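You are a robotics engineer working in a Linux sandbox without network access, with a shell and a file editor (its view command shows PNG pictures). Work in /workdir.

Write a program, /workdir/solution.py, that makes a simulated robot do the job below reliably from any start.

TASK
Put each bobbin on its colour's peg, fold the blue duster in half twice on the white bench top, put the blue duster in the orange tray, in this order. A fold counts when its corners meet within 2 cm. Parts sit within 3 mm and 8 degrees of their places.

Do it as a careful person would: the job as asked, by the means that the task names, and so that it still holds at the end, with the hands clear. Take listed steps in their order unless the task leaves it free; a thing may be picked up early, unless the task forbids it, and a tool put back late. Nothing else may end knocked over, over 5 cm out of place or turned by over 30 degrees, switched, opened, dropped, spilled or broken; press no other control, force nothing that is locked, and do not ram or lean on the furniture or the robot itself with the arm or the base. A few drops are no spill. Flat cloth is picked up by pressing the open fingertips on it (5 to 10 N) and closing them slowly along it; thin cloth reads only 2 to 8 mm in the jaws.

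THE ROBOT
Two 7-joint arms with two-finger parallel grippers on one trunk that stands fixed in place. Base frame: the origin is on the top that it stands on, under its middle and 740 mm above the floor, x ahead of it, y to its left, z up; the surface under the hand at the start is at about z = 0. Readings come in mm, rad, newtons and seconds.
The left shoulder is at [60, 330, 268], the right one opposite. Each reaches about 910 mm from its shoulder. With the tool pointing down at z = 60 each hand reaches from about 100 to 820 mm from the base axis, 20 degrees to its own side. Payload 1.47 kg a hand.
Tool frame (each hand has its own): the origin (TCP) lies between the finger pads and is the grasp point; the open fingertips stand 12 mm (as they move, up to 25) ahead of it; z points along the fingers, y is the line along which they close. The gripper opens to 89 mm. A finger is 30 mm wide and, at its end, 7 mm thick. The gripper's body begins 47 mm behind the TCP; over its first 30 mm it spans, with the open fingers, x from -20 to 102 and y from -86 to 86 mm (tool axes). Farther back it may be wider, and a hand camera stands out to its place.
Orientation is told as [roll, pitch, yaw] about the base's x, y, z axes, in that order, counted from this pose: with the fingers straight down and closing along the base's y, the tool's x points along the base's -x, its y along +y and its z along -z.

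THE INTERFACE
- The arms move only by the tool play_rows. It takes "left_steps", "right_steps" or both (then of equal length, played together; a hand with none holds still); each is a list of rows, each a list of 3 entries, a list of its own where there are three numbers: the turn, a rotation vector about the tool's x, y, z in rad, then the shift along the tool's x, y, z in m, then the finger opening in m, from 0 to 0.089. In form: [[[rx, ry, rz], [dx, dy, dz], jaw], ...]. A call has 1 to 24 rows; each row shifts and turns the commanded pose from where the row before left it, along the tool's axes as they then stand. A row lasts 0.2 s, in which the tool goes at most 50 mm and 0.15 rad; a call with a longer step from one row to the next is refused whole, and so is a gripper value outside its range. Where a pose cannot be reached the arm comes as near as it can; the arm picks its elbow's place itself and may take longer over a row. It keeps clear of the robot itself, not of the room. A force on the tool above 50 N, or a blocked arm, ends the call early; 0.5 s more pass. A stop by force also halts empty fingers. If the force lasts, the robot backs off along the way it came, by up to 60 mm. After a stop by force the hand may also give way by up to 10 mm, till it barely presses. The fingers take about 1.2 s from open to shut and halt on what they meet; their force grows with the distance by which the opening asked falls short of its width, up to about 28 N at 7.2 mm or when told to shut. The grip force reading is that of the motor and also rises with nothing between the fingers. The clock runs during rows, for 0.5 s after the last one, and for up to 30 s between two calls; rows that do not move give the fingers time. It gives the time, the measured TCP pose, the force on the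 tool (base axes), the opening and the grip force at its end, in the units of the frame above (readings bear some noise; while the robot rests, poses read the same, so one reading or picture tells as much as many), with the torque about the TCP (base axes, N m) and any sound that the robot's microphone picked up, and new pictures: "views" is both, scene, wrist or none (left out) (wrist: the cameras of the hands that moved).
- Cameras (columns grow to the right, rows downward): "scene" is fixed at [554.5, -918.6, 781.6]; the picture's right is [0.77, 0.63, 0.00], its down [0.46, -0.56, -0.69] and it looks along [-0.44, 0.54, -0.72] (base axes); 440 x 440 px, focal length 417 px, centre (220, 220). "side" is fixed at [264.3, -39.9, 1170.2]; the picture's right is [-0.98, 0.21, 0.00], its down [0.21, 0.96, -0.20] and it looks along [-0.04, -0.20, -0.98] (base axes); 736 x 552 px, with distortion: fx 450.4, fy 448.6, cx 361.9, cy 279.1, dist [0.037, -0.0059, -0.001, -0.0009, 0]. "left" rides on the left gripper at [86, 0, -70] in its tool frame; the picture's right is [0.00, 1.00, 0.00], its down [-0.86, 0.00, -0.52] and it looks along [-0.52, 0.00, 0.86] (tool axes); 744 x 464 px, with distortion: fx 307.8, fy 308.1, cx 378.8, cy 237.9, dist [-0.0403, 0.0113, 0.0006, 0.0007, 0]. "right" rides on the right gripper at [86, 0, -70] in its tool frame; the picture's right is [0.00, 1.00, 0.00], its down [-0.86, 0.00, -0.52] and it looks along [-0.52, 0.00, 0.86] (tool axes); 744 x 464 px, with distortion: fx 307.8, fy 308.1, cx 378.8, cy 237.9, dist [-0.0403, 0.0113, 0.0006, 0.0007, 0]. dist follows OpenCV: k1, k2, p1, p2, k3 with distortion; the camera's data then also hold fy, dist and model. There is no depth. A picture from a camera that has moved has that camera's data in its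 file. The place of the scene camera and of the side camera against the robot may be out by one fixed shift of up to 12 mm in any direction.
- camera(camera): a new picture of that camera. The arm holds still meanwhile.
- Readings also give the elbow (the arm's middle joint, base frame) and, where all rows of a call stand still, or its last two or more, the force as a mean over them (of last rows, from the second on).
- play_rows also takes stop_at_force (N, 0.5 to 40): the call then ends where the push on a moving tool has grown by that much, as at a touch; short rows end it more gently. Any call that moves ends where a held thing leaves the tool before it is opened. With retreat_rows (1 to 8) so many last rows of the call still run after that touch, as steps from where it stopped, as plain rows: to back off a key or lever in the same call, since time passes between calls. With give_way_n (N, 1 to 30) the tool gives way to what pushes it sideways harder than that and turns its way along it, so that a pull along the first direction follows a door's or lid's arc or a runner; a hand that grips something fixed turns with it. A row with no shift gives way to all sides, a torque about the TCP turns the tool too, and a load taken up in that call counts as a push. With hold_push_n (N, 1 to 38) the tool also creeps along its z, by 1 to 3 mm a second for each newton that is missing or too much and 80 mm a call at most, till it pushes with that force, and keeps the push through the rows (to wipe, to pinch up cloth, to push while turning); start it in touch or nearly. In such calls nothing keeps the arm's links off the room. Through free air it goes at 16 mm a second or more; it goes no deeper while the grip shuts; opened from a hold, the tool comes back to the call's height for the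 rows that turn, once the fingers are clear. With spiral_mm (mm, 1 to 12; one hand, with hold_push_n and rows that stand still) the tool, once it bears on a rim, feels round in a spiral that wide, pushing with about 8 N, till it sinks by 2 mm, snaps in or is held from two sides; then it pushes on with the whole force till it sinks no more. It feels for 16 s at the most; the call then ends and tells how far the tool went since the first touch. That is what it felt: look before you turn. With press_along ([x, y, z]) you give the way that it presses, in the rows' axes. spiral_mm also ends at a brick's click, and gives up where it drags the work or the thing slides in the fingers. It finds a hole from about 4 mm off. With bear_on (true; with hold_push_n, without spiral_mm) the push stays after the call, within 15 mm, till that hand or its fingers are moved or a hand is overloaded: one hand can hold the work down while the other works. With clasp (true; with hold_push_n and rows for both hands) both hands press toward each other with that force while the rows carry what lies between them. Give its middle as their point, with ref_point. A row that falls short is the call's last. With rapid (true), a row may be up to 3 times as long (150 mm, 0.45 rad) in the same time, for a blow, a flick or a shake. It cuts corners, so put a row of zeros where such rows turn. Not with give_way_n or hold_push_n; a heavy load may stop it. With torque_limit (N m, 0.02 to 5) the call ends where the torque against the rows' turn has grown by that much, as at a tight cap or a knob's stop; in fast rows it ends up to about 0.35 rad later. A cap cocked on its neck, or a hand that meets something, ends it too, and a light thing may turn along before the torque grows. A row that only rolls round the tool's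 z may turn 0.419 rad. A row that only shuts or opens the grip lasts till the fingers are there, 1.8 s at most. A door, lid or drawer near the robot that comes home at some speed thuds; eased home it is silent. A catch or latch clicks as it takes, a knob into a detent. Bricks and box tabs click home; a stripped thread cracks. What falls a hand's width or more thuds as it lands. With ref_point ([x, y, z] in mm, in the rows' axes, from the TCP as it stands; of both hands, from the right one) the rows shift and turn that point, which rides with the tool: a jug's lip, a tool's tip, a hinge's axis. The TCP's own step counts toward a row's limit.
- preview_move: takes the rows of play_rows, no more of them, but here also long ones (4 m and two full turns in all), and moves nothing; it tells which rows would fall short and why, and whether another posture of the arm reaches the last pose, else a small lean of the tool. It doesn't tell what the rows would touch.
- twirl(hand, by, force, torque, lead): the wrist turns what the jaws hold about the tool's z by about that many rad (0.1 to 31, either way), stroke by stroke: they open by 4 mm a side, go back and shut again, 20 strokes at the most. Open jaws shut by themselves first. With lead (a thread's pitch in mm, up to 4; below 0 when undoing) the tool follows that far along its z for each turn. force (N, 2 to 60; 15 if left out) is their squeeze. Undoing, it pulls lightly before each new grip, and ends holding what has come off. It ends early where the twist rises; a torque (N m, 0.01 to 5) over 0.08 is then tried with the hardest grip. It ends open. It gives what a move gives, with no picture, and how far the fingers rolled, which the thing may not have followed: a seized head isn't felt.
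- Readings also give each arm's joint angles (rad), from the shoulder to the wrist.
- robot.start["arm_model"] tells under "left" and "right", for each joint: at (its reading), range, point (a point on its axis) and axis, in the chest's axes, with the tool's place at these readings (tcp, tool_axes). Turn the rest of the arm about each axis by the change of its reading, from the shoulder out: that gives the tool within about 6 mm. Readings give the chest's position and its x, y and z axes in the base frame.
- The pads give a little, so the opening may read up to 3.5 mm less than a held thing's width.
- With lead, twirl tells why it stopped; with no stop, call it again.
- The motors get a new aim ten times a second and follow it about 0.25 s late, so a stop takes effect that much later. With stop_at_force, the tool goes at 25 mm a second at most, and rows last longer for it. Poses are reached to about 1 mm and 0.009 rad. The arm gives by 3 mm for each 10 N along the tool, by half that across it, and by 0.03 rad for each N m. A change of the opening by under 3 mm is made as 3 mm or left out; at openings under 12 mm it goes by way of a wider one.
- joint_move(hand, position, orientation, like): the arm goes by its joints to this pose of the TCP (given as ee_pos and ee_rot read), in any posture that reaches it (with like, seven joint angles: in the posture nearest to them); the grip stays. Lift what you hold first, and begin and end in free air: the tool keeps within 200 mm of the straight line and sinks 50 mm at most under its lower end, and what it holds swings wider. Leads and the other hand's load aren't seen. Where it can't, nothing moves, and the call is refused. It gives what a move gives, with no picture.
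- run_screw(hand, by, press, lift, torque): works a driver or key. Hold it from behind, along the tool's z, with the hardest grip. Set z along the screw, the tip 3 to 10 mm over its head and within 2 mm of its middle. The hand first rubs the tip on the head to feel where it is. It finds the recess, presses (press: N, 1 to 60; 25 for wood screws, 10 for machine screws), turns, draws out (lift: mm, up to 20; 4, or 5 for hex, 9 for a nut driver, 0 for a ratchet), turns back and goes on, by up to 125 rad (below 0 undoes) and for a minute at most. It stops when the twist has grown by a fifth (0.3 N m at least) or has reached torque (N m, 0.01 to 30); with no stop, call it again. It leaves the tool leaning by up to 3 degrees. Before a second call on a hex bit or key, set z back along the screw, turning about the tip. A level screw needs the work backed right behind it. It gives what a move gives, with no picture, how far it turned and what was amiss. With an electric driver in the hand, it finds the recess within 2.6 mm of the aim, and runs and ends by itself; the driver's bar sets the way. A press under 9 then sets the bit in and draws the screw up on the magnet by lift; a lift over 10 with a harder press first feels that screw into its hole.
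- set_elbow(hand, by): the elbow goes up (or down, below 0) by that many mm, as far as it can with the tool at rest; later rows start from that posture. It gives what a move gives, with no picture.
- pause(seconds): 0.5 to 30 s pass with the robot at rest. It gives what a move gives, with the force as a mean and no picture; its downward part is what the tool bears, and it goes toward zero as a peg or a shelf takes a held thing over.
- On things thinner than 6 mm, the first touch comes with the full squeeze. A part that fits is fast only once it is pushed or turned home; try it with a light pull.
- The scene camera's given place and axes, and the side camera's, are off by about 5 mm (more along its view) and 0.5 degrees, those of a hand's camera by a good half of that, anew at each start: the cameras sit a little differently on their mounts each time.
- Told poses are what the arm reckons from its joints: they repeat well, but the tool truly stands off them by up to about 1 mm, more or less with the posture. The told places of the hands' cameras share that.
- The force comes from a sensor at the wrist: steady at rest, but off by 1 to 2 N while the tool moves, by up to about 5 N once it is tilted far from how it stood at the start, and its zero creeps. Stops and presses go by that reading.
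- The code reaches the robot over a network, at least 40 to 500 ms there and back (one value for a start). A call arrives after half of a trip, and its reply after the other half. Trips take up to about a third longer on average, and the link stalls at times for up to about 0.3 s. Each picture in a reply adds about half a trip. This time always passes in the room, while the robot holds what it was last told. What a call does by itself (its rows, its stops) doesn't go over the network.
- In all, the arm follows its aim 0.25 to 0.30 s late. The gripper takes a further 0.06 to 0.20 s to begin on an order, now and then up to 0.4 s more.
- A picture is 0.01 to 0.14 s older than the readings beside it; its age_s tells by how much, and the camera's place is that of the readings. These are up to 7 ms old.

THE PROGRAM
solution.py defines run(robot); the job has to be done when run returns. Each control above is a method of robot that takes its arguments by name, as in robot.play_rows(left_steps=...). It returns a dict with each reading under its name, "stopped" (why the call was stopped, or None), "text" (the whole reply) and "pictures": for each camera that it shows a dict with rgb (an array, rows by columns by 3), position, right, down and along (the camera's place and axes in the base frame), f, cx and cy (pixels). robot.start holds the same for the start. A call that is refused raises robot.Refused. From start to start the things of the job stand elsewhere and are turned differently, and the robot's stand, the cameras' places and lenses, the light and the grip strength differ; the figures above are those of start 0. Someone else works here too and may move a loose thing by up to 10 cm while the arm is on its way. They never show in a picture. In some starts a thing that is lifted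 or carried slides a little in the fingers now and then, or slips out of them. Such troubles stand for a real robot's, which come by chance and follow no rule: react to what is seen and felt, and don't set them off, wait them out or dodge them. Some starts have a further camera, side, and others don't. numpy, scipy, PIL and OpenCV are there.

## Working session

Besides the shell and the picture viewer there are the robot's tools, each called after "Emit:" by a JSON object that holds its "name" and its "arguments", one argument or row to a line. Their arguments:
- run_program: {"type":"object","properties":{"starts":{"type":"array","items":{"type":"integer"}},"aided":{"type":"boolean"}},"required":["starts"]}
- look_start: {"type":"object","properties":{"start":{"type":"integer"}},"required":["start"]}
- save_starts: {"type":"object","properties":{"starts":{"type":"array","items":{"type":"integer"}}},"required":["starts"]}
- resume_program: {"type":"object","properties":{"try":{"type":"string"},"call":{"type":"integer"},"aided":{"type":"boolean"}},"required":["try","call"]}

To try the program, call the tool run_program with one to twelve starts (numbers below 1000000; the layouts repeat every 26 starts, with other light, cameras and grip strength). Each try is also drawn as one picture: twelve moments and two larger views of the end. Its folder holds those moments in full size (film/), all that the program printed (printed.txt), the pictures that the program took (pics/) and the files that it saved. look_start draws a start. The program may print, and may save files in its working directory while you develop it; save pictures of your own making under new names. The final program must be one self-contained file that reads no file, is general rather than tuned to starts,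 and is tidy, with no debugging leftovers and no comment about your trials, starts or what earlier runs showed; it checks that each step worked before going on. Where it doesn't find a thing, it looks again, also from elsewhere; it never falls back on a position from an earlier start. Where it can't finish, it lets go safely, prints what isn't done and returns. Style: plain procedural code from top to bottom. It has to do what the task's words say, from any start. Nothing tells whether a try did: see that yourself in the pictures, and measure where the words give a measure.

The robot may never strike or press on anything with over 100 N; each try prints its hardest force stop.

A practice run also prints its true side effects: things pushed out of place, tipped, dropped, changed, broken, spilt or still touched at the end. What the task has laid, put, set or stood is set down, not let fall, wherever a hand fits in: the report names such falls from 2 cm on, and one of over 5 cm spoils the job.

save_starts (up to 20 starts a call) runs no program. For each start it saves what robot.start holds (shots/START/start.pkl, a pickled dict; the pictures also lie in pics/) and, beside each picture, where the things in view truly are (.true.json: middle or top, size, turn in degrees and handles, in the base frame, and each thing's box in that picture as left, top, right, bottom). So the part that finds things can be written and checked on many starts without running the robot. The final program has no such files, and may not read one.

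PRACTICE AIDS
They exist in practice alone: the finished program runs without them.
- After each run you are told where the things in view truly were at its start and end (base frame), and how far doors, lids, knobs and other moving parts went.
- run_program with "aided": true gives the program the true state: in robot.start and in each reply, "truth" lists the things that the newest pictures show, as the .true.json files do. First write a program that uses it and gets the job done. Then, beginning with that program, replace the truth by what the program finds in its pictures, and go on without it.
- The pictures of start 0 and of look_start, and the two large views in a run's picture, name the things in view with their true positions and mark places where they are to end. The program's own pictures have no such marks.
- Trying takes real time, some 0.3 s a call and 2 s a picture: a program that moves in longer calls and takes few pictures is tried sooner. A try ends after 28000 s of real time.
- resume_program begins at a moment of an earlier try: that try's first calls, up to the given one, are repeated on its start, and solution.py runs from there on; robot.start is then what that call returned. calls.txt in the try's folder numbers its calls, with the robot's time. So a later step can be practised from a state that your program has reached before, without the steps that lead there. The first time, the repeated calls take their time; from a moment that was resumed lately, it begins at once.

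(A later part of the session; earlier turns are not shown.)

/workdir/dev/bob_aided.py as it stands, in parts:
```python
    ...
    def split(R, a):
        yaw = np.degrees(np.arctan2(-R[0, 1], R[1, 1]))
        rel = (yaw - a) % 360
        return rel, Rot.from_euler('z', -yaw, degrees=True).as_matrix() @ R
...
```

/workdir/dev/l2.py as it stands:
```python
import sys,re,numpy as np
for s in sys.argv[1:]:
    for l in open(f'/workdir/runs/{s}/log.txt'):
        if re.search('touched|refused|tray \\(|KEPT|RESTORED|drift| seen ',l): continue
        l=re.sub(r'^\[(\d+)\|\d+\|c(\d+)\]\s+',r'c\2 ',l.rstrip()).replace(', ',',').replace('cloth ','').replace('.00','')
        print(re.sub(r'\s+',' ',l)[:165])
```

```bash
cd /workdir && python3 dev/l2.py 041_start62 | sed -n '/c216/,/c300/p' | cut -c1-150; echo; python3 dev/l2.py 041_start66 | sed -n '/c251/,/c295/p' | cut -c1-150
```

```text
c216 survey ((234,-277,3),(221,84,6),(527,78,-43),(529,-312,-23)) 0.80 top 33 l=[379,446,375]/59.6
c221 ends 510.62 {left: ([513.3 83.7],-0.69),right: ([ 518.6 -311.7],-2.40)}
c222 ends ((234,-277,3),(221,84,6),(527,78,-43),(529,-312,-23)) 0.80 top 33 l=[471,59,90]/12.0 r=[483,-282,90]/12.4
c229 ends 510.62 {left: ([515.3 82.8],2.80),right: ([ 501. -312.6],-0.01)}
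c230 ends ((230,-277,3),(221,84,6),(518,83,3),(502,-313,5)) 0.79 top 34 l=[430,64,89]/12.0 r=[436,-292,89]/12.4
c237 ends 510.62 {left: ([476.1 83.4],2.78),right: ([ 461.5 -311.8],1.59)}
c238 ends ((229,-277,3),(221,84,6),(480,83,3),(462,-313,5)) 0.70 top 33 l=[433,63,88]/12.0 r=[418,-293,89]/12.4
c245 ends 510.62 {left: ([514.8 84.9],-2.02),right: ([ 528.4 -308.5],-2.86)}
c246 ends ((297,-307,3),(219,50,20),(529,82,-24),(532,-308,-11)) 0.74 top 25 l=[493,64,90]/12.0 r=[492,-292,90]/12.4
c256 survey ((297,-307,3),(219,50,20),(529,82,-24),(532,-308,-11)) 0.74 top 25
c261 ends 510.48 {left: ([513.1 84.9],-2.57),right: ([ 526.9 -308.7],-2.78)}
c262 ends ((297,-307,3),(219,50,20),(529,82,-24),(532,-308,-11)) 0.74 top 25 l=[484,51,90]/12.0 r=[487,-282,90]/11.6
c269 ends 510.48 {left: ([498. 85.6],2.88),right: ([ 495.7 -311.7],1.76)}
c270 ends ((294,-305,3),(219,49,20),(502,85,4),(497,-311,5)) 0.70 top 29 l=[431,65,89]/12.0 r=[444,-289,89]/11.6
c277 ends 510.48 {left: ([513.8 86.4],-3.14),right: ([ 526.8 -310. ],-3.08)}
c278 ends ((299,-309,3),(223,49,15),(528,83,-26),(532,-308,-13)) 0.74 top 25 l=[492,66,90]/12.0 r=[492,-291,90]/11.6
c285 ends 510.48 {left: ([496.4 86.6],2.14),right: ([ 496.1 -311.3],1.95)}
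c286 ends ((299,-309,3),(223,49,15),(501,85,4),(497,-311,5)) 0.69 top 28 l=[432,67,89]/12.0 r=[444,-290,89]/11.6
c296 survey ((299,-309,3),(223,49,15),(501,85,4),(497,-311,5)) 0.69 top 28
c301 ends 510.55 {left: ([496.1 86.1],3.21),right: ([ 495.9 -311.5],1.96)}
c302 ends ((299,-309,3),(223,49,15),(501,85,4),(497,-311,5)) 0.69 top 28 l=[457,62,90]/12.0 r=[454,-291,90]/12.0
c309 ends 510.55 {left: ([514.2 85.4],-2.18),right: ([ 526.2 -310.5],-5.23)}
c310 ends ((300,-310,3),(223,48,15),(529,84,-24),(532,-308,-16)) 0.74 top 25 l=[493,66,90]/12.0 r=[493,-291,90]/12.0
c317 ends 510.55 {left: ([498.6 85.8],2.14),right: ([ 496.6 -312. ],1.42)}
c318 ends ((300,-310,3),(223,48,15),(503,85,4),(498,-312,5)) 0.69 top 29 l=[432,66,89]/12.0 r=[443,-291,89]/12.0
c325 ends 510.55 {left: ([514.7 88.2],-3.96),right: ([ 519.5 -306.2],-3.19)}
c326 ends ((300,-310,3),(222,48,16),(530,84,-26),(524,-305,-29)) 0.74 top 25 l=[492,67,89]/12.0 r=[493,-292,89]/12.0
c336 survey ((300,-310,3),(222,48,16),(530,84,-26),(525,-305,-28)) 0.74 top 25
c339 corner right [ 267.7 -332.4] 0.77 ([ 269.1 -326.7],0.42)
c346 pinched right ((294,-317,35),(218,32,13),(524,69,-45),(526,-323,-70)) 0.75 top 58 r=[276,-302,22]/2.8
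c349 hanging ((363,98,561),(314,127,200),(366,138,38),(353,38,235)) 0.09 top 574 r=[350,103,540]/2.8
c353 trailing ((368,-428,41),(286,-169,24),(374,11,1),(400,-292,2)) 0.34 top 59 r=[350,-429,22]/2.8
c353 drawn length 445.50
c355 trailing ((368,-428,41),(286,-169,24),(374,11,1),(400,-292,2)) 0.34 top 59 r=[350,-428,22]/2.8
c358 corner left [374.7 18.5] 0.32 ([375.8 16.6],0.29)
c365 pinched left ((368,-428,41),(291,-151,23),(382,-10,34),(401,-280,2)) 0.35 top 59 l=[369,-5,18]/2.0 r=[350,-428,22]/2.8
c367 stretched 243.04 False (-0.10,-2.60,0.10) (-0.50,2.50,-0.10)
c368 taut ((459,-372,402),(366,-128,171),(453,108,401),(455,-168,145)) 0.22 top 420 l=[439,112,385]/2.0 r=[440,-374,383]/3.2
c375 trailing ((273,-414,5),(300,-138,1),(278,62,38),(425,-197,3)) 0.40 top 38 l=[265,66,22]/2.0 r=[430,-186,325]/60.0
c378 corner right [ 425.3 -198.8] 0.99 ([ 425.3 -198.5],0.96)
c385 pinched right ((273,-414,5),(301,-138,1),(278,62,38),(405,-198,27)) 0.43 top 38 l=[265,66,22]/2.0 r=[404,-199,18]/2.8
c387 stretched 164.48 True (-0.20,-3.10,-0.10) (-0.30,2.80,-0.20)
c388 taut ((408,-312,47),(406,62,49),(450,56,399),(439,-273,393)) 0.13 top 400 l=[439,66,384]/2.0 r=[439,-273,385]/2.8
c393 spread ((477,-309,1),(423,37,10),(229,50,41),(225,-266,32)) 0.74 top 47 l=[219,60,26]/2.0 r=[220,-268,25]/2.8
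c411 survey ((477,-309,1),(423,37,10),(224,39,28),(236,-281,11)) 0.76 top 38 l=[380,446,375]/60.0
c416 ends 510.41 {left: ([412.7 79.2],18.24),right: ([ 475.6 -309.6],2.31)}
c417 ends ((477,-309,1),(423,37,10),(224,39,28),(236,-281,11)) 0.76 top 38 l=[375,56,90]/12.0 r=[433,-287,90]/11.6
c424 ends 510.41 {left: ([520.6 77.7],6),right: ([ 514.1 -318.1],-3.13)}
c425 ends ((517,-317,-17),(519,31,-21),(341,62,29),(300,-256,11)) 0.69 top 38 l=[492,62,89]/12.0 r=[492,-293,89]/11.6
c432 ends 510.41 {left: ([513.4 76. ],3.14),right: ([ 509.2 -320.5],-0.64)}
c433 ends ((513,-318,-15),(499,46,-48),(338,62,28),(298,-256,11)) 0.69 top 38 l=[438,57,89]/12.0 r=[431,-298,89]/11.6
c440 ends 510.41 {left: ([516.1 79.8],1.69),right: ([ 519.4 -319.5],-7.60)}
c441 ends ((514,-318,-35),(498,46,-68),(359,59,29),(321,-259,11)) 0.64 top 39 l=[493,56,89]/12.0 r=[493,-301,90]/11.6
c448 scooped ((511,-320,-10),(496,46,-68),(359,59,29),(322,-259,11)) 0.64 top 39 l=[515,62,7]/0.0 r=[516,-302,7]/2.0
c459 survey ((517,-320,-39),(497,45,-68),(359,59,29),(322,-259,11)) 0.63 top 39
c464 ends 510.45 {left: ([513.8 80. ],2.73),right: ([ 517.5 -318.4],-5.85)}
c465 ends ((517,-320,-39),(497,45,-68),(359,59,29),(322,-259,11)) 0.63 top 39 l=[473,56,90]/12.0 r=[479,-292,91]/11.6
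c472 ends 510.45 {left: ([511.1 82.2],2),right: ([ 514.4 -313.8],-6.23)}
c473 ends ((518,-315,-42),(493,52,-63),(353,59,28),(322,-259,11)) 0.64 top 38 l=[432,60,88]/12.0 r=[434,-298,89]/11.6
c480 ends 510.45 {left: ([509.4 85.9],2.66),right: ([ 513. -311.8],-6.17)}
c481 ends ((516,-311,-42),(492,55,-61),(350,61,28),(323,-258,11)) 0.64 top 38 l=[428,62,89]/12.0 r=[431,-294,89]/11.6
c488 ends 510.45 {left: ([514.9 88.2],0.87),right: ([ 514. -309.6],-5.11)}
c489 ends ((515,-313,-63),(496,54,-85),(374,61,28),(343,-258,11)) 0.59 top 38 l=[493,67,89]/12.0 r=[492,-292,89]/11.6
c497 survey ((515,-313,-63),(496,54,-85),(374,61,28),(343,-258,11)) 0.59 top 38
c497 TIME UP

c251 survey ((169,-41,2),(214,-369,2),(469,-475,1),(520,-92,4)) 0.81 top 25 l=[379,446,375]/59.6
c257 ends 511.39 {left: ([518.8 -91.2],2.65),right: ([ 466.6 -477.7],4.71)}
c258 ends ((169,-41,2),(214,-369,2),(469,-475,1),(520,-92,4)) 0.81 top 25 l=[478,-112,90]/11.6 r=[424,-454,90]/11.6
c265 ends 511.39 {left: ([476.6 -90. ],2.51),right: ([ 423.5 -480.3],5.64)}
c266 ends ((166,-41,3),(214,-370,2),(428,-476,1),(479,-92,4)) 0.73 top 29 l=[437,-111,89]/11.6 r=[384,-458,88]/11.6
c273 ends 511.39 {left: ([524.9 -84. ],-3.88),right: ([ 512.7 -474.9],-4.13)}
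c274 ends ((168,-82,20),(273,-396,2),(517,-471,-28),(531,-87,-18)) 0.78 top 23 l=[493,-108,89]/11.6 r=[494,-462,89]/11.6
c281 ends 511.39 {left: ([516.1 -81.4],2.49),right: ([ 500.2 -476.7],4.48)}
c282 ends ((165,-82,17),(273,-396,2),(503,-473,1),(518,-83,3)) 0.76 top 23 l=[443,-104,90]/11.6 r=[430,-454,89]/11.6
c291 survey ((165,-82,17),(273,-396,2),(503,-473,1),(518,-83,3)) 0.76 top 23
c297 ends 512.50 {left: ([516.4 -81.6],2.74),right: ([ 500.2 -476.6],4.52)}
c298 ends ((165,-82,17),(273,-396,2),(503,-473,1),(518,-83,3)) 0.76 top 23 l=[475,-102,90]/12.4 r=[459,-452,90]/12.0
c305 ends 512.50 {left: ([477.3 -83.5],2.26),right: ([ 461.2 -477.3],4.91)}
c306 ends ((163,-81,15),(273,-396,2),(464,-474,1),(479,-85,3)) 0.67 top 31 l=[434,-101,89]/12.4 r=[417,-457,89]/12.0
c313 ends 512.50 {left: ([519.2 -85. ],-2.46),right: ([ 513.3 -474.4],-2.18)}
c314 ends ((169,-82,21),(273,-396,2),(518,-471,-27),(528,-87,-25)) 0.77 top 23 l=[495,-103,89]/12.4 r=[495,-458,89]/12.0
c321 ends 512.50 {left: ([500.4 -79.4],2.17),right: ([ 498.4 -476.2],4.95)}
c322 ends ((168,-82,20),(273,-396,2),(501,-473,1),(502,-81,2)) 0.74 top 27 l=[437,-104,90]/12.4 r=[430,-455,89]/12.0
c331 survey ((168,-82,20),(273,-396,2),(501,-473,1),(502,-81,2)) 0.74 top 27
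c337 ends 512.44 {left: ([500.9 -80. ],2.03),right: ([ 498.7 -475.7],4.71)}
c338 ends ((168,-82,20),(273,-396,2),(501,-473,1),(502,-81,2)) 0.74 top 27 l=[459,-100,90]/12.0 r=[457,-451,90]/11.6
c345 ends 512.44 {left: ([523.3 -80.2],-4.93),right: ([ 513.7 -474.5],-3.17)}
c346 ends ((168,-82,21),(273,-396,2),(519,-470,-26),(530,-83,-19)) 0.78 top 23 l=[495,-100,89]/12.0 r=[494,-456,89]/11.6
c353 ends 512.44 {left: ([501.1 -79.4],2.75),right: ([ 496.5 -474.9],5.05)}
c354 ends ((168,-82,20),(273,-396,2),(500,-472,1),(502,-81,2)) 0.74 top 25 l=[441,-100,90]/12.0 r=[432,-455,89]/11.6
c361 ends 512.44 {left: ([523.7 -79.1],-4.67),right: ([ 512.5 -474.4],-2.95)}
c362 ends ((168,-82,21),(273,-396,2),(519,-470,-27),(529,-82,-19)) 0.78 top 23 l=[495,-98,89]/12.0 r=[495,-455,89]/11.6
c371 survey ((168,-82,21),(273,-396,2),(519,-470,-27),(529,-82,-19)) 0.78 top 23
c374 corner right [167. -79.9] 0.30 ([163. -79.7],0.07)
c381 pinched right ((181,-89,52),(260,-380,2),(524,-444,-11),(514,-57,2)) 0.81 top 52 r=[181,-91,20]/2.4
c384 hanging ((351,-4,570),(339,-7,212),(364,-49,36),(369,6,194)) 0.09 top 570 r=[352,0,537]/2.4
c389 trailing ((353,-532,52),(310,-277,1),(293,-116,2),(365,-230,3)) 0.31 top 52 r=[349,-533,20]/2.4
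c389 drawn length 417.92
c391 trailing ((353,-532,52),(310,-277,1),(293,-116,2),(365,-230,3)) 0.31 top 52 r=[350,-533,20]/2.4
c394 corner left [ 290.7 -115.6] 0.30 ([ 290.5 -116.2],0.35)
c401 pinched left ((353,-532,52),(304,-268,1),(305,-135,24),(354,-212,4)) 0.31 top 52 l=[299,-137,21]/2.4 r=[350,-533,20]/2.4
c403 stretched 244.20 False (0.10,-1.60,0.30) (-0.10,2.10,-0.40)
c404 taut ((444,-470,416),(416,-224,163),(446,20,386),(444,-131,323)) 0.18 top 416 l=[440,18,384]/2.4 r=[440,-470,384]/2.4
c411 trailing ((316,-513,5),(378,-251,1),(272,-29,25),(294,-148,2)) 0.31 top 37 l=[266,-31,23]/2.4 r=[429,-282,325]/59.6
c414 corner right [ 382.1 -236.3] 0.06 ([ 380.1 -236.7],0)
c421 pinched right ((315,-516,7),(366,-256,31),(272,-29,25),(307,-147,2)) 0.30 top 44 l=[266,-31,23]/2.4 r=[359,-241,20]/11.6
c426 trailing ((315,-516,7),(390,-246,1),(272,-29,25),(307,-147,2)) 0.31 top 37 l=[266,-31,23]/2.4 r=[430,-281,325]/59.6
c429 corner right [ 396.4 -227.4] 0.04 ([ 394.1 -228.4],0)
c436 pinched right ((341,-512,7),(376,-241,35),(272,-29,25),(323,-142,3)) 0.29 top 46 l=[266,-31,23]/2.4 r=[374,-236,20]/2.4
c438 stretched 143.60 True (0.10,-2.70,0.60) (-0.30,3.10,-0.30)
c439 taut ((439,-373,62),(440,-365,400),(447,-63,387),(435,-107,136)) 0.12 top 411 l=[440,-62,385]/2.4 r=[440,-359,384]/2.4
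c444 spread ((438,-397,8),(226,-363,39),(229,-67,26),(322,-100,1)) 0.48 top 49 l=[222,-67,23]/2.4 r=[219,-355,26]/2.4
c463 survey ((438,-397,8),(260,-377,2),(237,-59,12),(322,-100,1)) 0.49 top 40 l=[379,445,375]/60.0
c463 TIME UP
```

```bash
cd /workdir && grep -n -i "blue\|STOP" runs/041_start58/log.txt | cut -c1-220 | head -30; tail -22 runs/041_start102/log.txt | cut -c1-200
```

```text
1:[9|10|c5] survey right 511.50 1047.00 ([  62. -432.   87.], (blue, white, yellow, red, green, black), 0.32)
2:[12|15|c7] survey right 511.50 1047.00 ([  70. -576.   99.], (yellow, black, blue, green, white, red), 0.96)
3:[17|21|c10] survey right 511.50 1047.00 ([  58. -500.   99.], (black, blue, white, green, red, yellow), 0.52)
8:[31|56|c18] spots {red: [ 318.8 -352.6    0. ], yellow: [ 414.1 -450.6    0. ], green: [ 412.3 -633.2    0. ], blue: [ 198.3 -536.7    0. ], white: [ 200.5 -454.     0. ], black: [ 241.5 -323.3    0. ]}
9:[31|56|c18] bobbin blue [ 198.3 -536.7    0. ] pitch -15
10:[43|68|c21] take blue [ 198.3 -536.7    0. ] ([ 197.4 -535.5    0. ], 0.93)
11:[46|71|c23] take blue [ 197.4 -535.5    0. ] ([ 197.3 -535.3    0. ], 0.76)
14:[54|82|c28] STOPPED joint_move stopped (right hand): the held thing left the tool; the commanded pose is now the measured one (379.50, 446.40, 400.10) (0.20, 0.00, 0.00) (-0.32, -0.44, -0.02, 1.97, -0.01, 1.61, 0.01) 
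15:[55|82|c28] ?sweep stopped (right hand): the held thing left the tool; the commanded pose is now the measured one [  87.5 -502.8  118. ] (-1.36, -0.70, -0.03, 2.93, -0.01, 1.17, -0.00)
16:[62|90|c32] search blue ([ 243.5 -503.9    0. ], 0.12) [ 208.4 -507.3    9.9]
17:[68|97|c36] search blue ([ 244.  -502.7    0. ], 0.14) [ 208.6 -507.     9.6]
18:[73|104|c40] search blue None [ 209.  -507.2    9. ]
19:[78|110|c44] search blue ([ 247.2 -501.4    0. ], 0.13) [ 209.  -507.3   10. ]
29:[101|152|c61] STOPPED play_rows stopped in row 3 (right hand): it sank and bears again, or is held from two sides; the commanded pose is now t (379.50, 446.30, 400.20) (0.20, 0.00, -0.20) (-0.32, -0.44, -0.02, 1.97, -
52:[186|280|c103] STOPPED play_rows stopped in row 3 (right hand): it sank and bears again, or is held from two sides; the commanded pose is now t (379.50, 446.30, 400.10) (0.30, 0.00, -0.40) (-0.32, -0.44, -0.02, 1.97, 
75:[256|372|c146] search blue None [ 201.7 -515.   -10. ]
76:[262|379|c150] stand up blue [ 201.7 -515.   -10. ] [ 202.1 -515.6   -9.6]
78:[271|394|c156] STOPPED joint_move stopped (right hand): the held thing left the tool; the commanded pose is now the measured one (379.50, 446.30, 400.10) (0.30, 0.10, -0.30) (-0.32, -0.44, -0.02, 1.97, -0.01, 1.61, 0.
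79:[274|394|c156] ?sweep stopped (right hand): the held thing left the tool; the commanded pose is now the measured one [ 181.1 -563.8  146.4] (-0.59, -0.45, 0.00, 2.78, -0.66, 1.19, 0.94)
80:[280|404|c160] search blue None None
81:[283|410|c162] search blue None None
82:[289|417|c165] search blue ([ 430.1 -176.     0. ], 0.11) None
83:[289|417|c165] bobbin blue [ 430.1 -176.     0. ] pitch -15
84:[292|421|c168] take blue [ 430.1 -176.     0. ] None
85:[297|429|c173] search blue None None
86:[301|434|c175] search blue None None
87:[307|442|c178] search blue ([ 430.2 -175.3    0. ], 0.14) None
88:[307|442|c178] bobbin blue [ 430.2 -175.3    0. ] pitch -15
89:[311|447|c181] take blue [ 430.2 -175.3    0. ] None
90:[317|456|c186] search blue None None
[688|1863|c353] tray (311.50, 483.00) (270.00, 273.00) 90.00
[691|1885|c356] tray (311.50, 481.50) (273.00, 273.00) -0.00
[691|1888|c357]    cloth over tray ((220, 403, 247), (219, 392, 258), (222, 404, 271), (222, 407, 266)) 0.07 top 271 l=[216, 564, 237]/5.2 r=[216, 402, 237]/5.6
[701|1994|c360]    cloth in tray ((381, 400, 28), (381, 387, 36), (385, 396, 49), (385, 399, 46)) 0.21 top 50 l=[379, 563, 18]/5.6 r=[377, 402, 19]/4.8
[708|2031|c364]    cloth left ((445, 420, 5), (431, 408, 18), (441, 415, 19), (445, 419, 19)) 0.26 top 37 l=[386, 674, 121]/30.0 r=[376, 278, 117]/29.6
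[744|2079|c385]    seen pic 109 area 0.27 (((383, 615), 0.88), ((198, 550), 0.77), ((436, 426), 0.06), ((267, 366), 0.06))
[744|2079|c385]    cloth survey ((445, 420, 5), (431, 408, 18), (441, 415, 19), (445, 419, 19)) 0.26 top 37
[744|2079|c385] outline 2 ((382.00, 614.00), (435.00, 426.00), (266.00, 366.00), (201.00, 549.00)) [195.7 179.8 194.  192.1] 1.08
[744|2079|c385] VERDICT 2 True pic 109 tray (18, 23)
[744|2079|c385] KEPT folds2_4 743.90
[752|2089|c389] tray (320.50, 474.00) (273.00, 270.00) 0.00
[760|2100|c393] corner right [247.  390.8] 0.00 None
[768|2113|c396] touched right [271.5 403.   31.7] [0.9 0.4] -18
[776|2166|c400]    cloth pinched right ((432, 399, 5), (402, 384, 13), (422, 391, 6), (427, 394, 5)) 0.23 top 56 r=[268, 409, 24]/7.2
[786|2245|c404]    cloth hanging ((447, 76, 411), (449, 132, 438), (464, 98, 439), (465, 104, 416)) 0.09 top 579 r=[354, 149, 537]/5.2
[798|2336|c408]    seen pic 114 area 0.26 (((320, -435), 0.41), ((300, -211), 0.26), ((234, -402), 0.07), ((477, -296), 0.02))
[798|2336|c408]    cloth trailing ((466, -271, 1), (438, -284, 9), (473, -282, 1), (469, -279, 2)) 0.23 top 63 r=[356, -386, 24]/4.8
[798|2336|c408] drawn length 180.68
[827|2408|c424]    seen pic 116 area 0.27 (((217, -383), 0.90), ((292, -197), 0.77), ((380, -456), 0.36), ((472, -284), 0.11))
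[827|2408|c424]    cloth survey ((466, -271, 1), (438, -284, 9), (473, -282, 1), (469, -279, 2)) 0.26 top 33
[827|2408|c424] KEPT folds0_5 827.30
[827|2408|c424] TIME UP
```

```bash
cd /workdir && SC=0.62 COLS=5 python3 dev/sv.py 041 102:215 52:261,401 53:213,263,395 54:235,285,650 55:204,362 56:212 57:192,320,466 62:216 66:251 71:289,483 93:219
```

```text
(no output)
```

View /workdir/v/a.png

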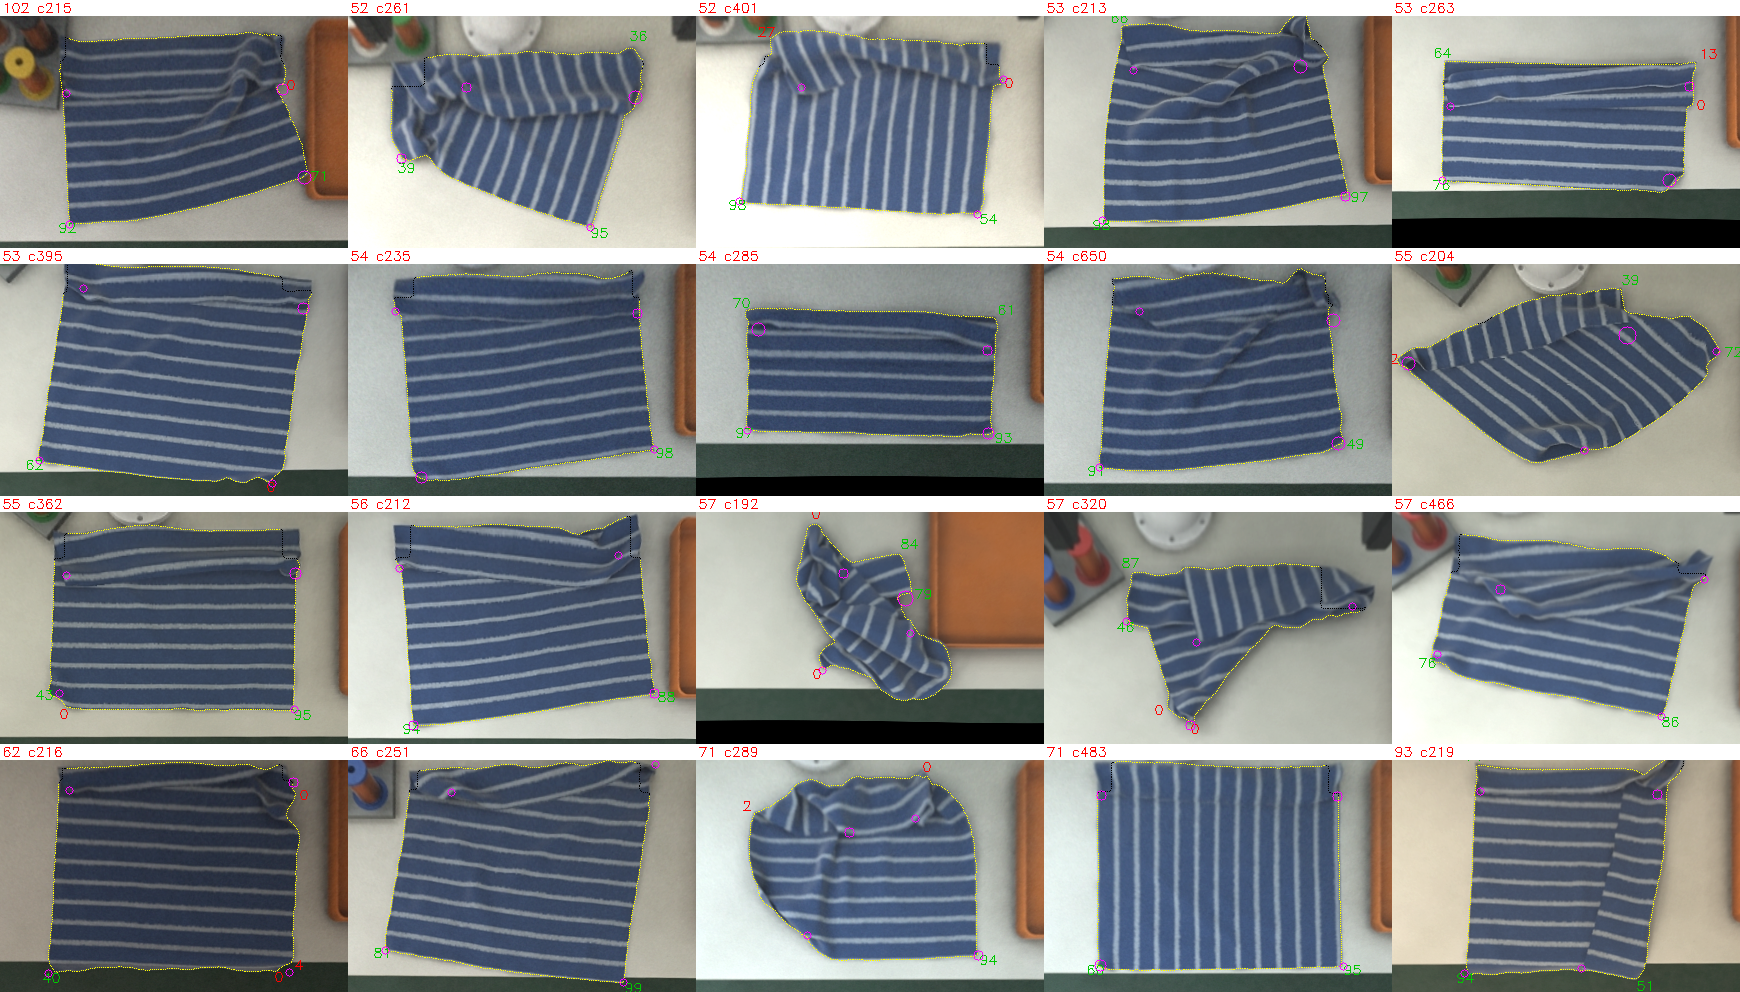

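```bash
cd /workdir && python3 dev/l2.py 041_start56 | sed -n '/c212/,$p' | cut -c1-150; echo; python3 dev/l2.py 041_start102 | sed -n '/c267/,/c364/p' | cut -c1-150;  echo; python3 dev/l2.py 041_start54 | sed -n '/c235/,/c437/p' | cut -c1-150
```

```text
c212 survey ((237,-295,1),(216,58,2),(439,117,6),(490,-272,6)) 0.74 top 30 l=[379,446,375]/59.5
c217 ends 511.12 {left: ([435.1 121.8],1.23),right: ([ 490.3 -271.4],2.79)}
c218 ends ((237,-295,1),(216,58,2),(439,117,6),(490,-272,6)) 0.74 top 30 l=[397,96,89]/11.5 r=[446,-251,90]/12.5
c225 ends 511.12 {left: ([526.6 120.5],-4.68),right: ([ 524.7 -281.5],-3.99)}
c226 ends ((279,-274,1),(308,81,2),(534,113,-15),(531,-279,-10)) 0.73 top 30 l=[493,103,89]/11.5 r=[493,-253,89]/12.5
c233 scooped ((284,-275,1),(311,82,2),(535,103,28),(531,-276,23)) 0.73 top 30 l=[516,102,9]/2.0 r=[517,-265,7]/2.0
c237 hangs ((549,-404,13),(537,-21,26),(555,-28,415),(555,-402,410)) 0.10 top 415 l=[555,-29,388]/2.0 r=[556,-392,388]/2.0
c242 ends 511.12 {left: ([509.6 -14.1],3.56),right: ([ 512.8 -408. ],2.75)}
c243 ends ((513,-409,1),(519,-20,-1),(396,-27,142),(395,-403,135)) 0.55 top 142 l=[397,-28,114]/2.0 r=[396,-391,114]/2.0
c247 ends 511.12 {left: ([475.9 -11.5],1.94),right: ([ 482.4 -405.9],1.80)}
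c248 ends ((483,-406,1),(483,-17,1),(395,-27,142),(395,-403,136)) 0.52 top 142 l=[396,-28,115]/2.0 r=[396,-392,115]/2.0
c248 clean True 394.52 400.84
c250 placed ((482,-406,1),(481,-15,1),(470,-27,30),(472,-401,26)) 0.52 top 30 l=[452,-28,11]/2.0 r=[458,-390,11]/2.0
c254 left ((482,-407,1),(481,-15,1),(479,-19,6),(479,-409,7)) 0.52 top 9 l=[476,67,121]/30.0 r=[482,-484,121]/30.5
c264 survey ((482,-407,1),(481,-15,1),(479,-19,6),(479,-409,7)) 0.52 top 9
c264 outline 1 ((480,-17),(478,-409),(288,-406),(290,-13)) [392.6 189.5 393.9 189.9] 1.04
c264 VERDICT 1 True pic 74 bench (394,394)
c267 ends 511.36 {right: ([481.1 -16.8],1.97)}
c268 ends ((482,-407,1),(481,-15,1),(479,-19,6),(479,-409,7)) 0.52 top 9 r=[438,-37,90]/12.0
c274 ends 511.36 {right: ([532.9 -22.2],5.49)}
c275 ends ((475,-410,1),(526,-21,-17),(534,-24,-1),(471,-412,8)) 0.51 top 9 r=[492,-37,89]/12.0
c280 scooped ((475,-410,1),(535,-27,18),(534,-31,20),(471,-412,8)) 0.51 top 23 r=[516,-39,7]/3.5
c285 ends 511.36 {left: ([344.6 6.6],1.98)}
c286 ends ((474,-410,1),(535,-27,24),(535,-31,26),(470,-412,8)) 0.51 top 29 l=[355,-13,92]/41.5 r=[516,-39,12]/3.2
c293 pinched left ((473,-410,1),(535,-27,24),(534,-31,26),(469,-412,7)) 0.49 top 29 l=[358,-31,6]/6.5 r=[516,-39,12]/3.2
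c297 ends 511.36 {left: ([ 294.2 -217.9],3.15),right: ([ 490.6 -211.9],4.09)}
c298 ends ((494,-209,1),(463,-142,130),(468,-136,128),(490,-211,8)) 0.26 top 134 l=[301,-110,114]/6.5 r=[459,-124,115]/3.5
c300 placed ((494,-208,1),(479,-221,23),(480,-211,24),(492,-211,6)) 0.25 top 27 l=[310,-200,12]/6.5 r=[466,-204,11]/3.5
c304 left ((494,-208,1),(483,-223,16),(483,-221,2),(492,-211,4)) 0.25 top 27 l=[310,-200,12]/6.5 r=[490,-291,121]/29.5
c317 survey ((494,-208,1),(484,-224,13),(484,-221,3),(492,-211,5)) 0.26 top 23
c317 outline 2 ((478,-25),(484,-223),(291,-232),(274,-43)) [198.7 193.1 190.1 204.6] 1.05
c317 VERDICT 2 True pic 88 bench (19,22)
c325 ends 511.57 {left: ([477.1 -22.9],2.26),right: ([ 491.2 -219.6],9.30)}
c326 ends ((494,-208,1),(484,-224,13),(484,-221,3),(492,-211,5)) 0.26 top 23 l=[435,-45,90]/12.5 r=[442,-204,90]/11.5
c333 ends 511.57 {left: ([531.2 -31.5],3.24),right: ([ 519.9 -228.2],6.79)}
c334 ends ((522,-214,-10),(517,-230,12),(514,-227,2),(523,-217,5)) 0.26 top 24 l=[493,-42,90]/12.5 r=[493,-200,89]/11.5
c340 scooped ((524,-213,15),(521,-227,16),(516,-227,11),(523,-215,15)) 0.25 top 32 l=[516,-51,10]/5.5 r=[516,-210,9]/4.5
c359 left ((405,195,5),(405,188,22),(397,182,11),(407,195,11)) 0.25 top 25 l=[383,469,121]/30.5 r=[396,98,119]/30.0
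c379 survey ((405,195,5),(405,188,22),(397,182,11),(407,195,11)) 0.25 top 25
c379 outline 2 ((392,387),(392,186),(206,190),(209,386)) [201.3 186.3 195.5 183.7] 1.07
c383 END (16,18)

c267 survey ((472,-421,1),(494,-33,6),(496,-40,8),(467,-427,11)) 0.51 top 11
c267 outline 1 ((491,-34),(465,-428),(278,-417),(305,-21)) [395.4 186.6 397.5 187.1] 1.05
c267 VERDICT 1 True pic 74 bench (395,395)
c270 ends 509.46 {right: ([494.5 -31.8],3.73)}
c271 ends ((472,-421,1),(494,-33,6),(496,-40,8),(467,-427,11)) 0.51 top 11 r=[449,-54,90]/12.4
c277 ends 509.46 {right: ([530.5 -37.7],8.47)}
c278 ends ((468,-422,1),(531,-35,-11),(535,-42,-3),(462,-427,9)) 0.52 top 10 r=[492,-52,89]/12.4
c284 scooped ((468,-422,1),(532,-40,23),(533,-46,26),(461,-428,9)) 0.51 top 26 r=[515,-54,9]/2.8
c289 ends 509.46 {left: ([351.7 5. ],2.53)}
c290 ends ((468,-422,1),(532,-40,27),(533,-46,30),(461,-428,9)) 0.51 top 30 l=[357,-21,93]/42.4 r=[515,-54,13]/2.8
c297 pinched left ((467,-422,1),(532,-40,27),(533,-46,30),(461,-427,9)) 0.50 top 30 l=[366,-33,6]/2.0 r=[515,-54,13]/2.8
c301 ends 509.46 {left: ([ 317.9 -220.3],1.88),right: ([ 511.5 -212.8],5.84)}
c302 ends ((513,-204,1),(450,-146,132),(458,-136,131),(509,-210,11)) 0.27 top 132 l=[296,-110,114]/2.0 r=[446,-123,115]/2.8
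c304 placed ((513,-209,1),(503,-225,25),(504,-212,27),(508,-216,5)) 0.25 top 27 l=[338,-202,12]/2.0 r=[487,-205,11]/2.8
c308 left ((513,-209,1),(504,-227,5),(511,-218,2),(508,-216,1)) 0.25 top 26 l=[338,-201,12]/2.0 r=[513,-294,121]/30.0
c321 survey ((513,-209,1),(494,-226,8),(511,-218,2),(508,-216,1)) 0.26 top 33
c321 outline 2 ((500,-27),(509,-216),(319,-223),(298,-38)) [189.8 189.9 186.4 202.3] 1.06
c321 VERDICT 2 True pic 88 bench (25,26)
c329 ends 509.50 {left: ([511.3 -30. ],2.48),right: ([ 504.8 -225.1],6.42)}
c330 ends ((513,-209,1),(494,-226,8),(511,-218,2),(508,-216,1)) 0.26 top 33 l=[457,-46,90]/11.6 r=[468,-196,90]/12.0
c337 ends 509.50 {left: ([530.4 -27.7],2.62),right: ([ 530.8 -223.6],5.49)}
c338 ends ((527,-206,-22),(527,-224,8),(535,-216,-13),(533,-214,-13)) 0.26 top 34 l=[491,-50,90]/11.6 r=[491,-206,89]/12.0
c344 scooped ((523,-206,13),(528,-218,24),(538,-208,31),(536,-205,27)) 0.25 top 35 l=[514,-46,10]/5.6 r=[515,-207,8]/6.4
c364 left ((445,420,5),(431,408,18),(441,415,19),(445,419,19)) 0.26 top 37 l=[386,674,121]/30.0 r=[376,278,117]/29.6

c235 survey ((419,-41,2),(463,-417,12),(196,-458,1),(199,-68,8)) 0.76 top 41 l=[380,445,375]/60.0
c241 ends 462.33 {left: ([419.8 -42.7],1.49),right: ([ 465.1 -426.4],12.77)}
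c242 ends ((419,-41,2),(463,-417,12),(196,-458,1),(199,-68,8)) 0.76 top 41 l=[377,-64,90]/12.0 r=[419,-403,90]/12.4
c249 ends 462.33 {left: ([482.5 -44.9],-2.09),right: ([ 469. -435.5],3.51)}
c250 ends ((484,-44,-12),(476,-424,-21),(215,-440,1),(264,-53,8)) 0.75 top 40 l=[444,-60,88]/12.0 r=[444,-408,90]/12.4
c256 scooped ((481,-48,23),(477,-414,15),(219,-440,1),(266,-53,8)) 0.74 top 40 l=[467,-61,8]/1.9 r=[467,-419,7]/3.1
c260 hangs ((505,-74,410),(508,-435,403),(507,-464,25),(517,-75,20)) 0.11 top 410 l=[507,-87,388]/1.9 r=[507,-440,389]/2.9
c265 ends 462.33 {left: ([462.7 -70.9],-1.30),right: ([ 467.3 -466.3],1.73)}
c266 ends ((346,-73,136),(348,-436,129),(471,-464,-15),(484,-76,-20)) 0.53 top 136 l=[348,-86,115]/1.9 r=[346,-441,116]/2.9
c270 ends 462.33 {left: ([451.8 -77.7],5.06),right: ([ 441.5 -464.7],3.34)}
c271 ends ((345,-74,137),(349,-436,128),(441,-464,1),(446,-75,16)) 0.51 top 137 l=[347,-87,115]/1.9 r=[348,-441,115]/2.9
c271 clean False 387.18 391.22
c273 placed ((306,-74,28),(302,-435,20),(440,-464,1),(445,-75,16)) 0.51 top 28 l=[292,-88,12]/1.9 r=[292,-440,11]/2.9
c277 left ((312,-78,7),(277,-447,19),(440,-465,1),(445,-75,16)) 0.51 top 21 l=[315,8,121]/30.0 r=[316,-534,120]/30.0
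c285 survey ((312,-78,7),(277,-447,19),(440,-465,1),(445,-75,16)) 0.51 top 21
c291 ends 462.11 {left: ([447.7 -76.7],7.30),right: ([ 439.5 -466.3],3.26)}
c292 ends ((312,-78,7),(277,-447,19),(440,-465,1),(445,-75,16)) 0.51 top 21 l=[403,-91,90]/11.5 r=[397,-443,90]/11.5
c299 ends 462.11 {left: ([482.9 -74.9],2.60),right: ([ 477.3 -464.1],2.19)}
c300 ends ((346,-80,7),(321,-451,19),(475,-462,-17),(485,-76,6)) 0.50 top 21 l=[444,-96,90]/11.5 r=[443,-447,90]/11.5
c306 scooped ((345,-81,7),(325,-452,19),(482,-458,24),(475,-79,18)) 0.50 top 24 l=[468,-91,7]/1.6 r=[468,-447,8]/1.9
c310 hangs ((488,-74,5),(484,-454,17),(506,-451,409),(503,-77,401)) 0.13 top 409 l=[506,-89,388]/1.6 r=[507,-439,388]/1.9
c315 ends 462.11 {left: ([460.5 -70.3],0.87),right: ([ 464.4 -464. ],3.29)}
c316 ends ((472,-70,-30),(475,-454,-21),(347,-451,135),(345,-78,129)) 0.54 top 135 l=[347,-88,114]/1.6 r=[348,-439,114]/1.9
c320 ends 462.11 {left: ([460.8 -69.1],0.96),right: ([ 464. -463.4],1.97)}
c321 ends ((473,-70,-29),(475,-453,-22),(346,-450,135),(346,-77,130)) 0.54 top 135 l=[348,-88,116]/1.6 r=[347,-438,115]/1.9
c321 clean True 394.32 388.35
c323 placed ((472,-69,-30),(474,-453,-28),(453,-454,27),(444,-80,23)) 0.49 top 27 l=[437,-92,12]/1.6 r=[440,-443,12]/1.9
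c327 left ((473,-69,-29),(474,-453,-28),(459,-456,3),(447,-76,12)) 0.49 top 17 l=[459,9,121]/29.5 r=[464,-537,123]/29.5
c337 survey ((473,-69,-29),(474,-453,-28),(459,-456,3),(447,-76,12)) 0.49 top 17
c337 outline 1 ((464,-70),(468,-461),(289,-466),(281,-64)) [391.2 179.8 402.1 183.2] 1.04
c337 VERDICT 1 True pic 95 bench (387,389)
c340 ends 462.36 {right: ([464.1 -71.2],2.70)}
c341 ends ((473,-69,-29),(474,-453,-28),(459,-456,3),(447,-76,12)) 0.49 top 17 r=[422,-90,90]/11.5
c347 ends 462.36 {right: ([472.1 -74.9],2.10)}
c348 ends ((472,-73,-49),(474,-456,-27),(458,-459,3),(469,-78,12)) 0.47 top 17 r=[444,-91,89]/11.5
c353 scooped ((468,-73,-12),(475,-456,-28),(458,-458,4),(472,-84,13)) 0.48 top 17 r=[468,-91,9]/3.1
c358 ends 462.36 {left: ([312.9 -57.8],1.80)}
c359 ends ((469,-73,-7),(475,-456,-28),(458,-458,4),(472,-84,18)) 0.48 top 22 l=[313,-64,93]/42.0 r=[468,-91,13]/3.1
c366 pinched left ((472,-74,-6),(475,-452,-26),(456,-454,3),(472,-84,18)) 0.45 top 30 l=[327,-95,6]/4.8 r=[468,-91,13]/3.1
c370 ends 462.36 {left: ([ 317. -232.8],0.50),right: ([ 488.3 -204.6],14.58)}
c371 ends ((422,-150,119),(456,-194,-58),(478,-206,-15),(450,-147,119)) 0.24 top 134 l=[309,-129,115]/4.3 r=[449,-142,115]/3.1
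c373 placed ((448,-220,19),(476,-200,-54),(489,-214,-5),(468,-203,15)) 0.24 top 33 l=[323,-214,11]/4.3 r=[464,-199,12]/3.1
c377 left ((437,-213,32),(459,-200,-58),(484,-214,-12),(465,-213,18)) 0.23 top 34 l=[323,-214,11]/4.3 r=[489,-288,121]/30.0
c390 survey ((441,-220,23),(458,-200,-58),(486,-215,-9),(467,-216,5)) 0.24 top 32
c390 outline 2 ((482,-29),(488,-212),(312,-241),(289,-59)) [182.5 177.9 184.3 194.7] 1.08
c390 VERDICT 2 True pic 109 bench (45,85)
c398 ends 462.53 {left: ([482.5 -35.8],-1.88),right: ([ 478.7 -226.6],5.59)}
c399 ends ((441,-220,23),(458,-200,-58),(486,-215,-9),(467,-216,5)) 0.24 top 32 l=[440,-50,90]/12.0 r=[446,-191,90]/11.5
c406 ends 462.53 {left: ([453.5 -39.2],15.47),right: ([ 471.3 -217.3],5.82)}
c407 ends ((403,-220,20),(479,-202,-16),(451,-213,4),(424,-216,6)) 0.27 top 32 l=[401,-55,90]/12.0 r=[396,-207,89]/11.5
c414 ends 462.53 {left: ([413.2 -38. ],17.45),right: ([ 446.5 -209.2],11.53)}
c415 ends ((365,-219,18),(442,-202,13),(411,-212,3),(384,-215,5)) 0.27 top 32 l=[371,-59,90]/12.0 r=[389,-198,89]/11.5
c422 ends 462.53 {left: ([483. -41.6],6.35),right: ([ 468.5 -223. ],1.05)}
c423 ends ((401,-212,19),(477,-210,-5),(444,-217,4),(416,-213,5)) 0.26 top 31 l=[444,-56,89]/12.0 r=[445,-191,90]/11.5
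c429 scooped ((399,-203,16),(469,-205,8),(447,-217,3),(419,-212,6)) 0.26 top 31 l=[467,-59,7]/6.8 r=[468,-207,7]/1.9
c437 survey ((404,-206,19),(478,-208,-7),(447,-216,4),(419,-212,6)) 0.26 top 31 l=[379,446,375]/60.0
```

```bash
cd /workdir && cat dev/pk.py; python3 - <<'EOF'
import glob,cv2,numpy as np
ims=[]
for run,calls in (('041_start102',(357,360,364)),('041_start56',(352,355,359))):
    L=[l.split() for l in open(f'runs/{run}/cams.txt')]
    fs=sorted(glob.glob(f'runs/{run}/pics/*.png'),key=lambda f:int(f.split('/')[-1].split('_')[0]))[-len(L):]
    sc=[(int(l[1]),f) for l,f in zip(L,fs) if l[2]=='scene']
    print(sc[-5:])
    sel=[f for c,f in sc if c>=calls[0]-1][:3]
    row=[cv2.resize(cv2.imread(f)[60:260,200:440],None,fx=2.4,fy=2.4,interpolation=cv2.INTER_CUBIC) for f in sel]
    ims.append(np.hstack(row))
cv2.imwrite('v/a.png',np.vstack(ims))
EOF
```

```text
"""pk.py RUN call[:x,y,w] ... the picture returned by that call (log numbering)"""
import sys,glob,cv2,numpy as np
run='/workdir/runs/'+sys.argv[1]
L=[l.split() for l in open(run+'/cams.txt')]
fs=sorted(glob.glob(run+'/pics/*.png'),key=lambda f:int(f.split('/')[-1].split('_')[0]))[-len(L):]
if len(sys.argv)==2: print(' '.join(l[1]+l[2][0] for l in L)); sys.exit()
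ims=[]
for a in sys.argv[2:]:
    c,*z=a.split(':'); k=max(i for i,l in enumerate(L) if int(l[1])<=int(c)); im=cv2.imread(fs[k])
    if z:
        x,y,w=map(int,z[0].split(',')); im=cv2.getRectSubPix(im,(w,int(w*0.75)),(x,y))
    s=min(520/im.shape[1],390/im.shape[0]); im=cv2.resize(im,None,fx=s,fy=s,interpolation=cv2.INTER_CUBIC)
    im=np.clip(255*(im/255.)**0.8*1.1,0,255).astype(np.uint8); cv2.putText(im,L[k][1],(4,16),0,0.6,(0,0,255),1); ims.append(im)
H=max(i.shape[0] for i in ims); ims=[np.pad(i,((0,H-i.shape[0]),(0,520-i.shape[1]),(0,0))) for i in ims]
n=2 if len(ims)==4 else min(3,len(ims)); ims+=[ims[0]*0]*(-len(ims)%n)
cv2.imwrite('/workdir/v/a.png',np.vstack([np.hstack(ims[i:i+n]) for i in range(0,len(ims),n)]))
[(357, 'runs/041_start102/pics/393_scene.png'), (360, 'runs/041_start102/pics/396_scene.png'), (364, 'runs/041_start102/pics/400_scene.png'), (400, 'runs/041_start102/pics/437_scene.png'), (404, 'runs/041_start102/pics/441_scene.png')]
[(334, 'runs/041_start56/pics/367_scene.png'), (340, 'runs/041_start56/pics/373_scene.png'), (352, 'runs/041_start56/pics/385_scene.png'), (355, 'runs/041_start56/pics/388_scene.png'), (359, 'runs/041_start56/pics/392_scene.png')]
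```

View /workdir/v/a.png

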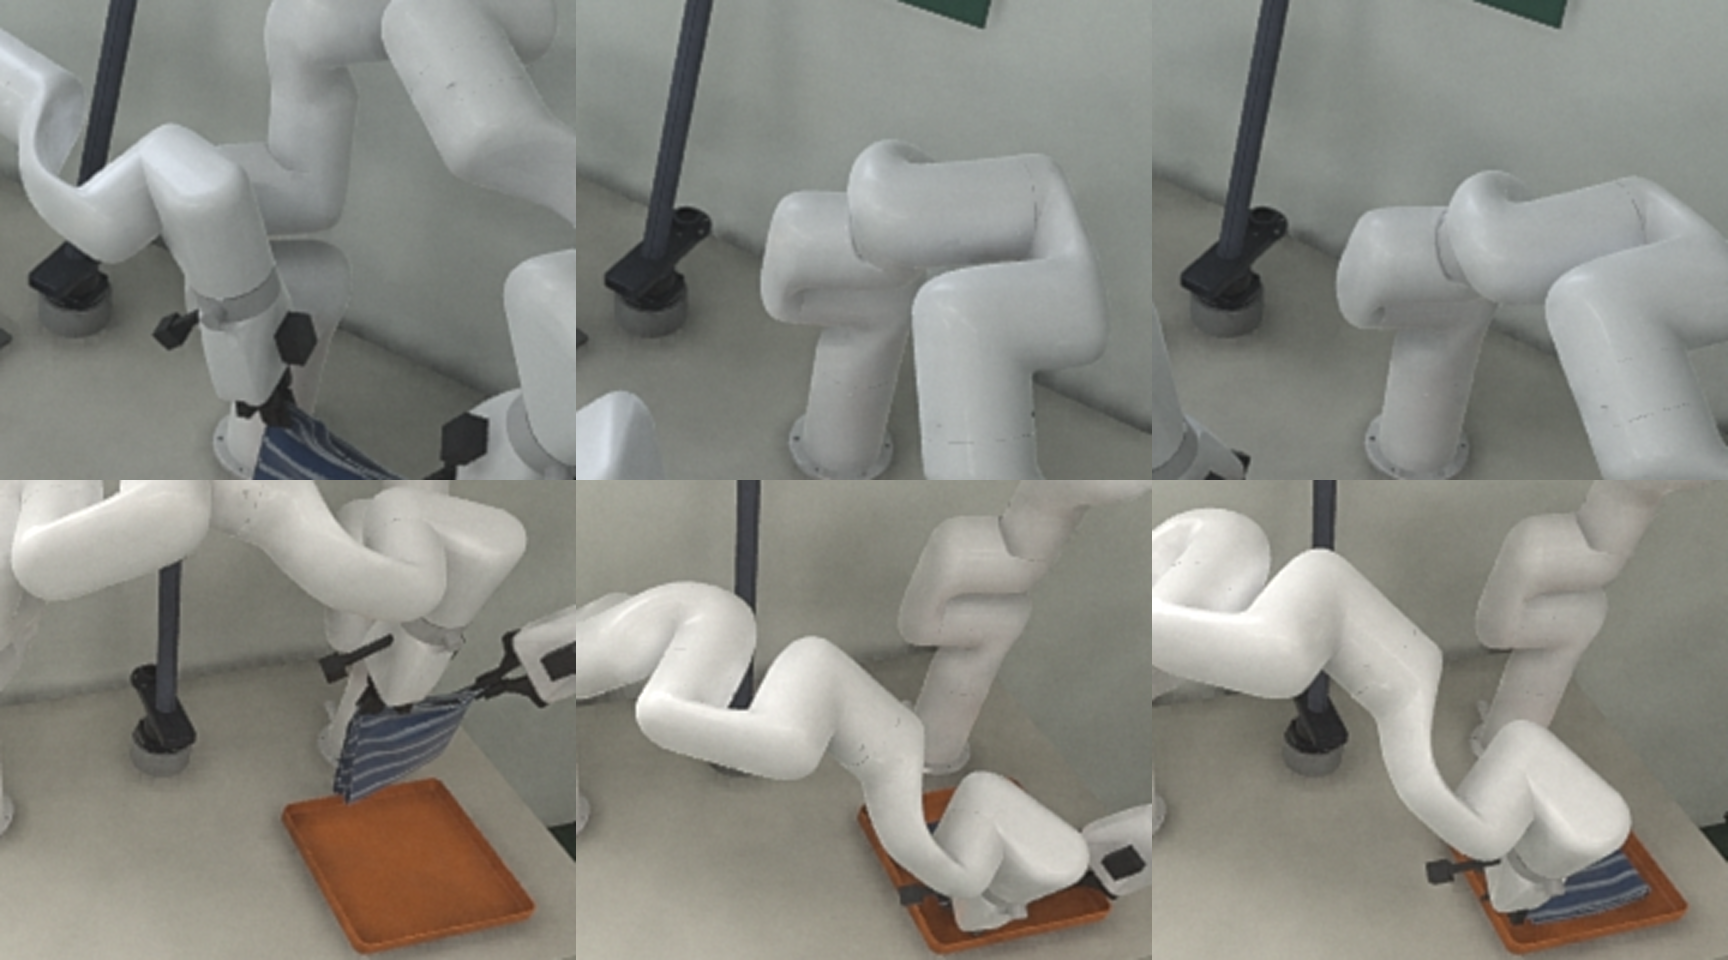

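```bash
cd /workdir && python3 - <<'EOF'
import glob,cv2,numpy as np
run='041_start102'
L=[l.split() for l in open(f'runs/{run}/cams.txt')]
fs=sorted(glob.glob(f'runs/{run}/pics/*.png'),key=lambda f:int(f.split('/')[-1].split('_')[0]))[-len(L):]
print([(l[1],l[2]) for l in L if 340<int(l[1])<392])
ims=[]
for l,f in zip(L,fs):
    c=int(l[1])
    if l[2]=='scene' and c in (357,360,364): ims.append(cv2.resize(cv2.imread(f)[170:370,220:440],(560,464),interpolation=cv2.INTER_CUBIC))
for l,f in zip(L,fs):
    c=int(l[1])
    if l[2]!='scene' and c in (355,356,385): ims.append(cv2.imread(f)[:,92:652])
cv2.imwrite('v/a.png',np.vstack([np.hstack(ims[:3]),np.hstack(ims[3:6])]))
EOF
```

```text
[('344', 'scene'), ('352', 'left'), ('353', 'right'), ('355', 'left'), ('356', 'right'), ('357', 'scene'), ('360', 'scene'), ('364', 'scene'), ('374', 'right'), ('376', 'right'), ('379', 'right'), ('381', 'right'), ('383', 'right'), ('385', 'right'), ('389', 'left')]
```

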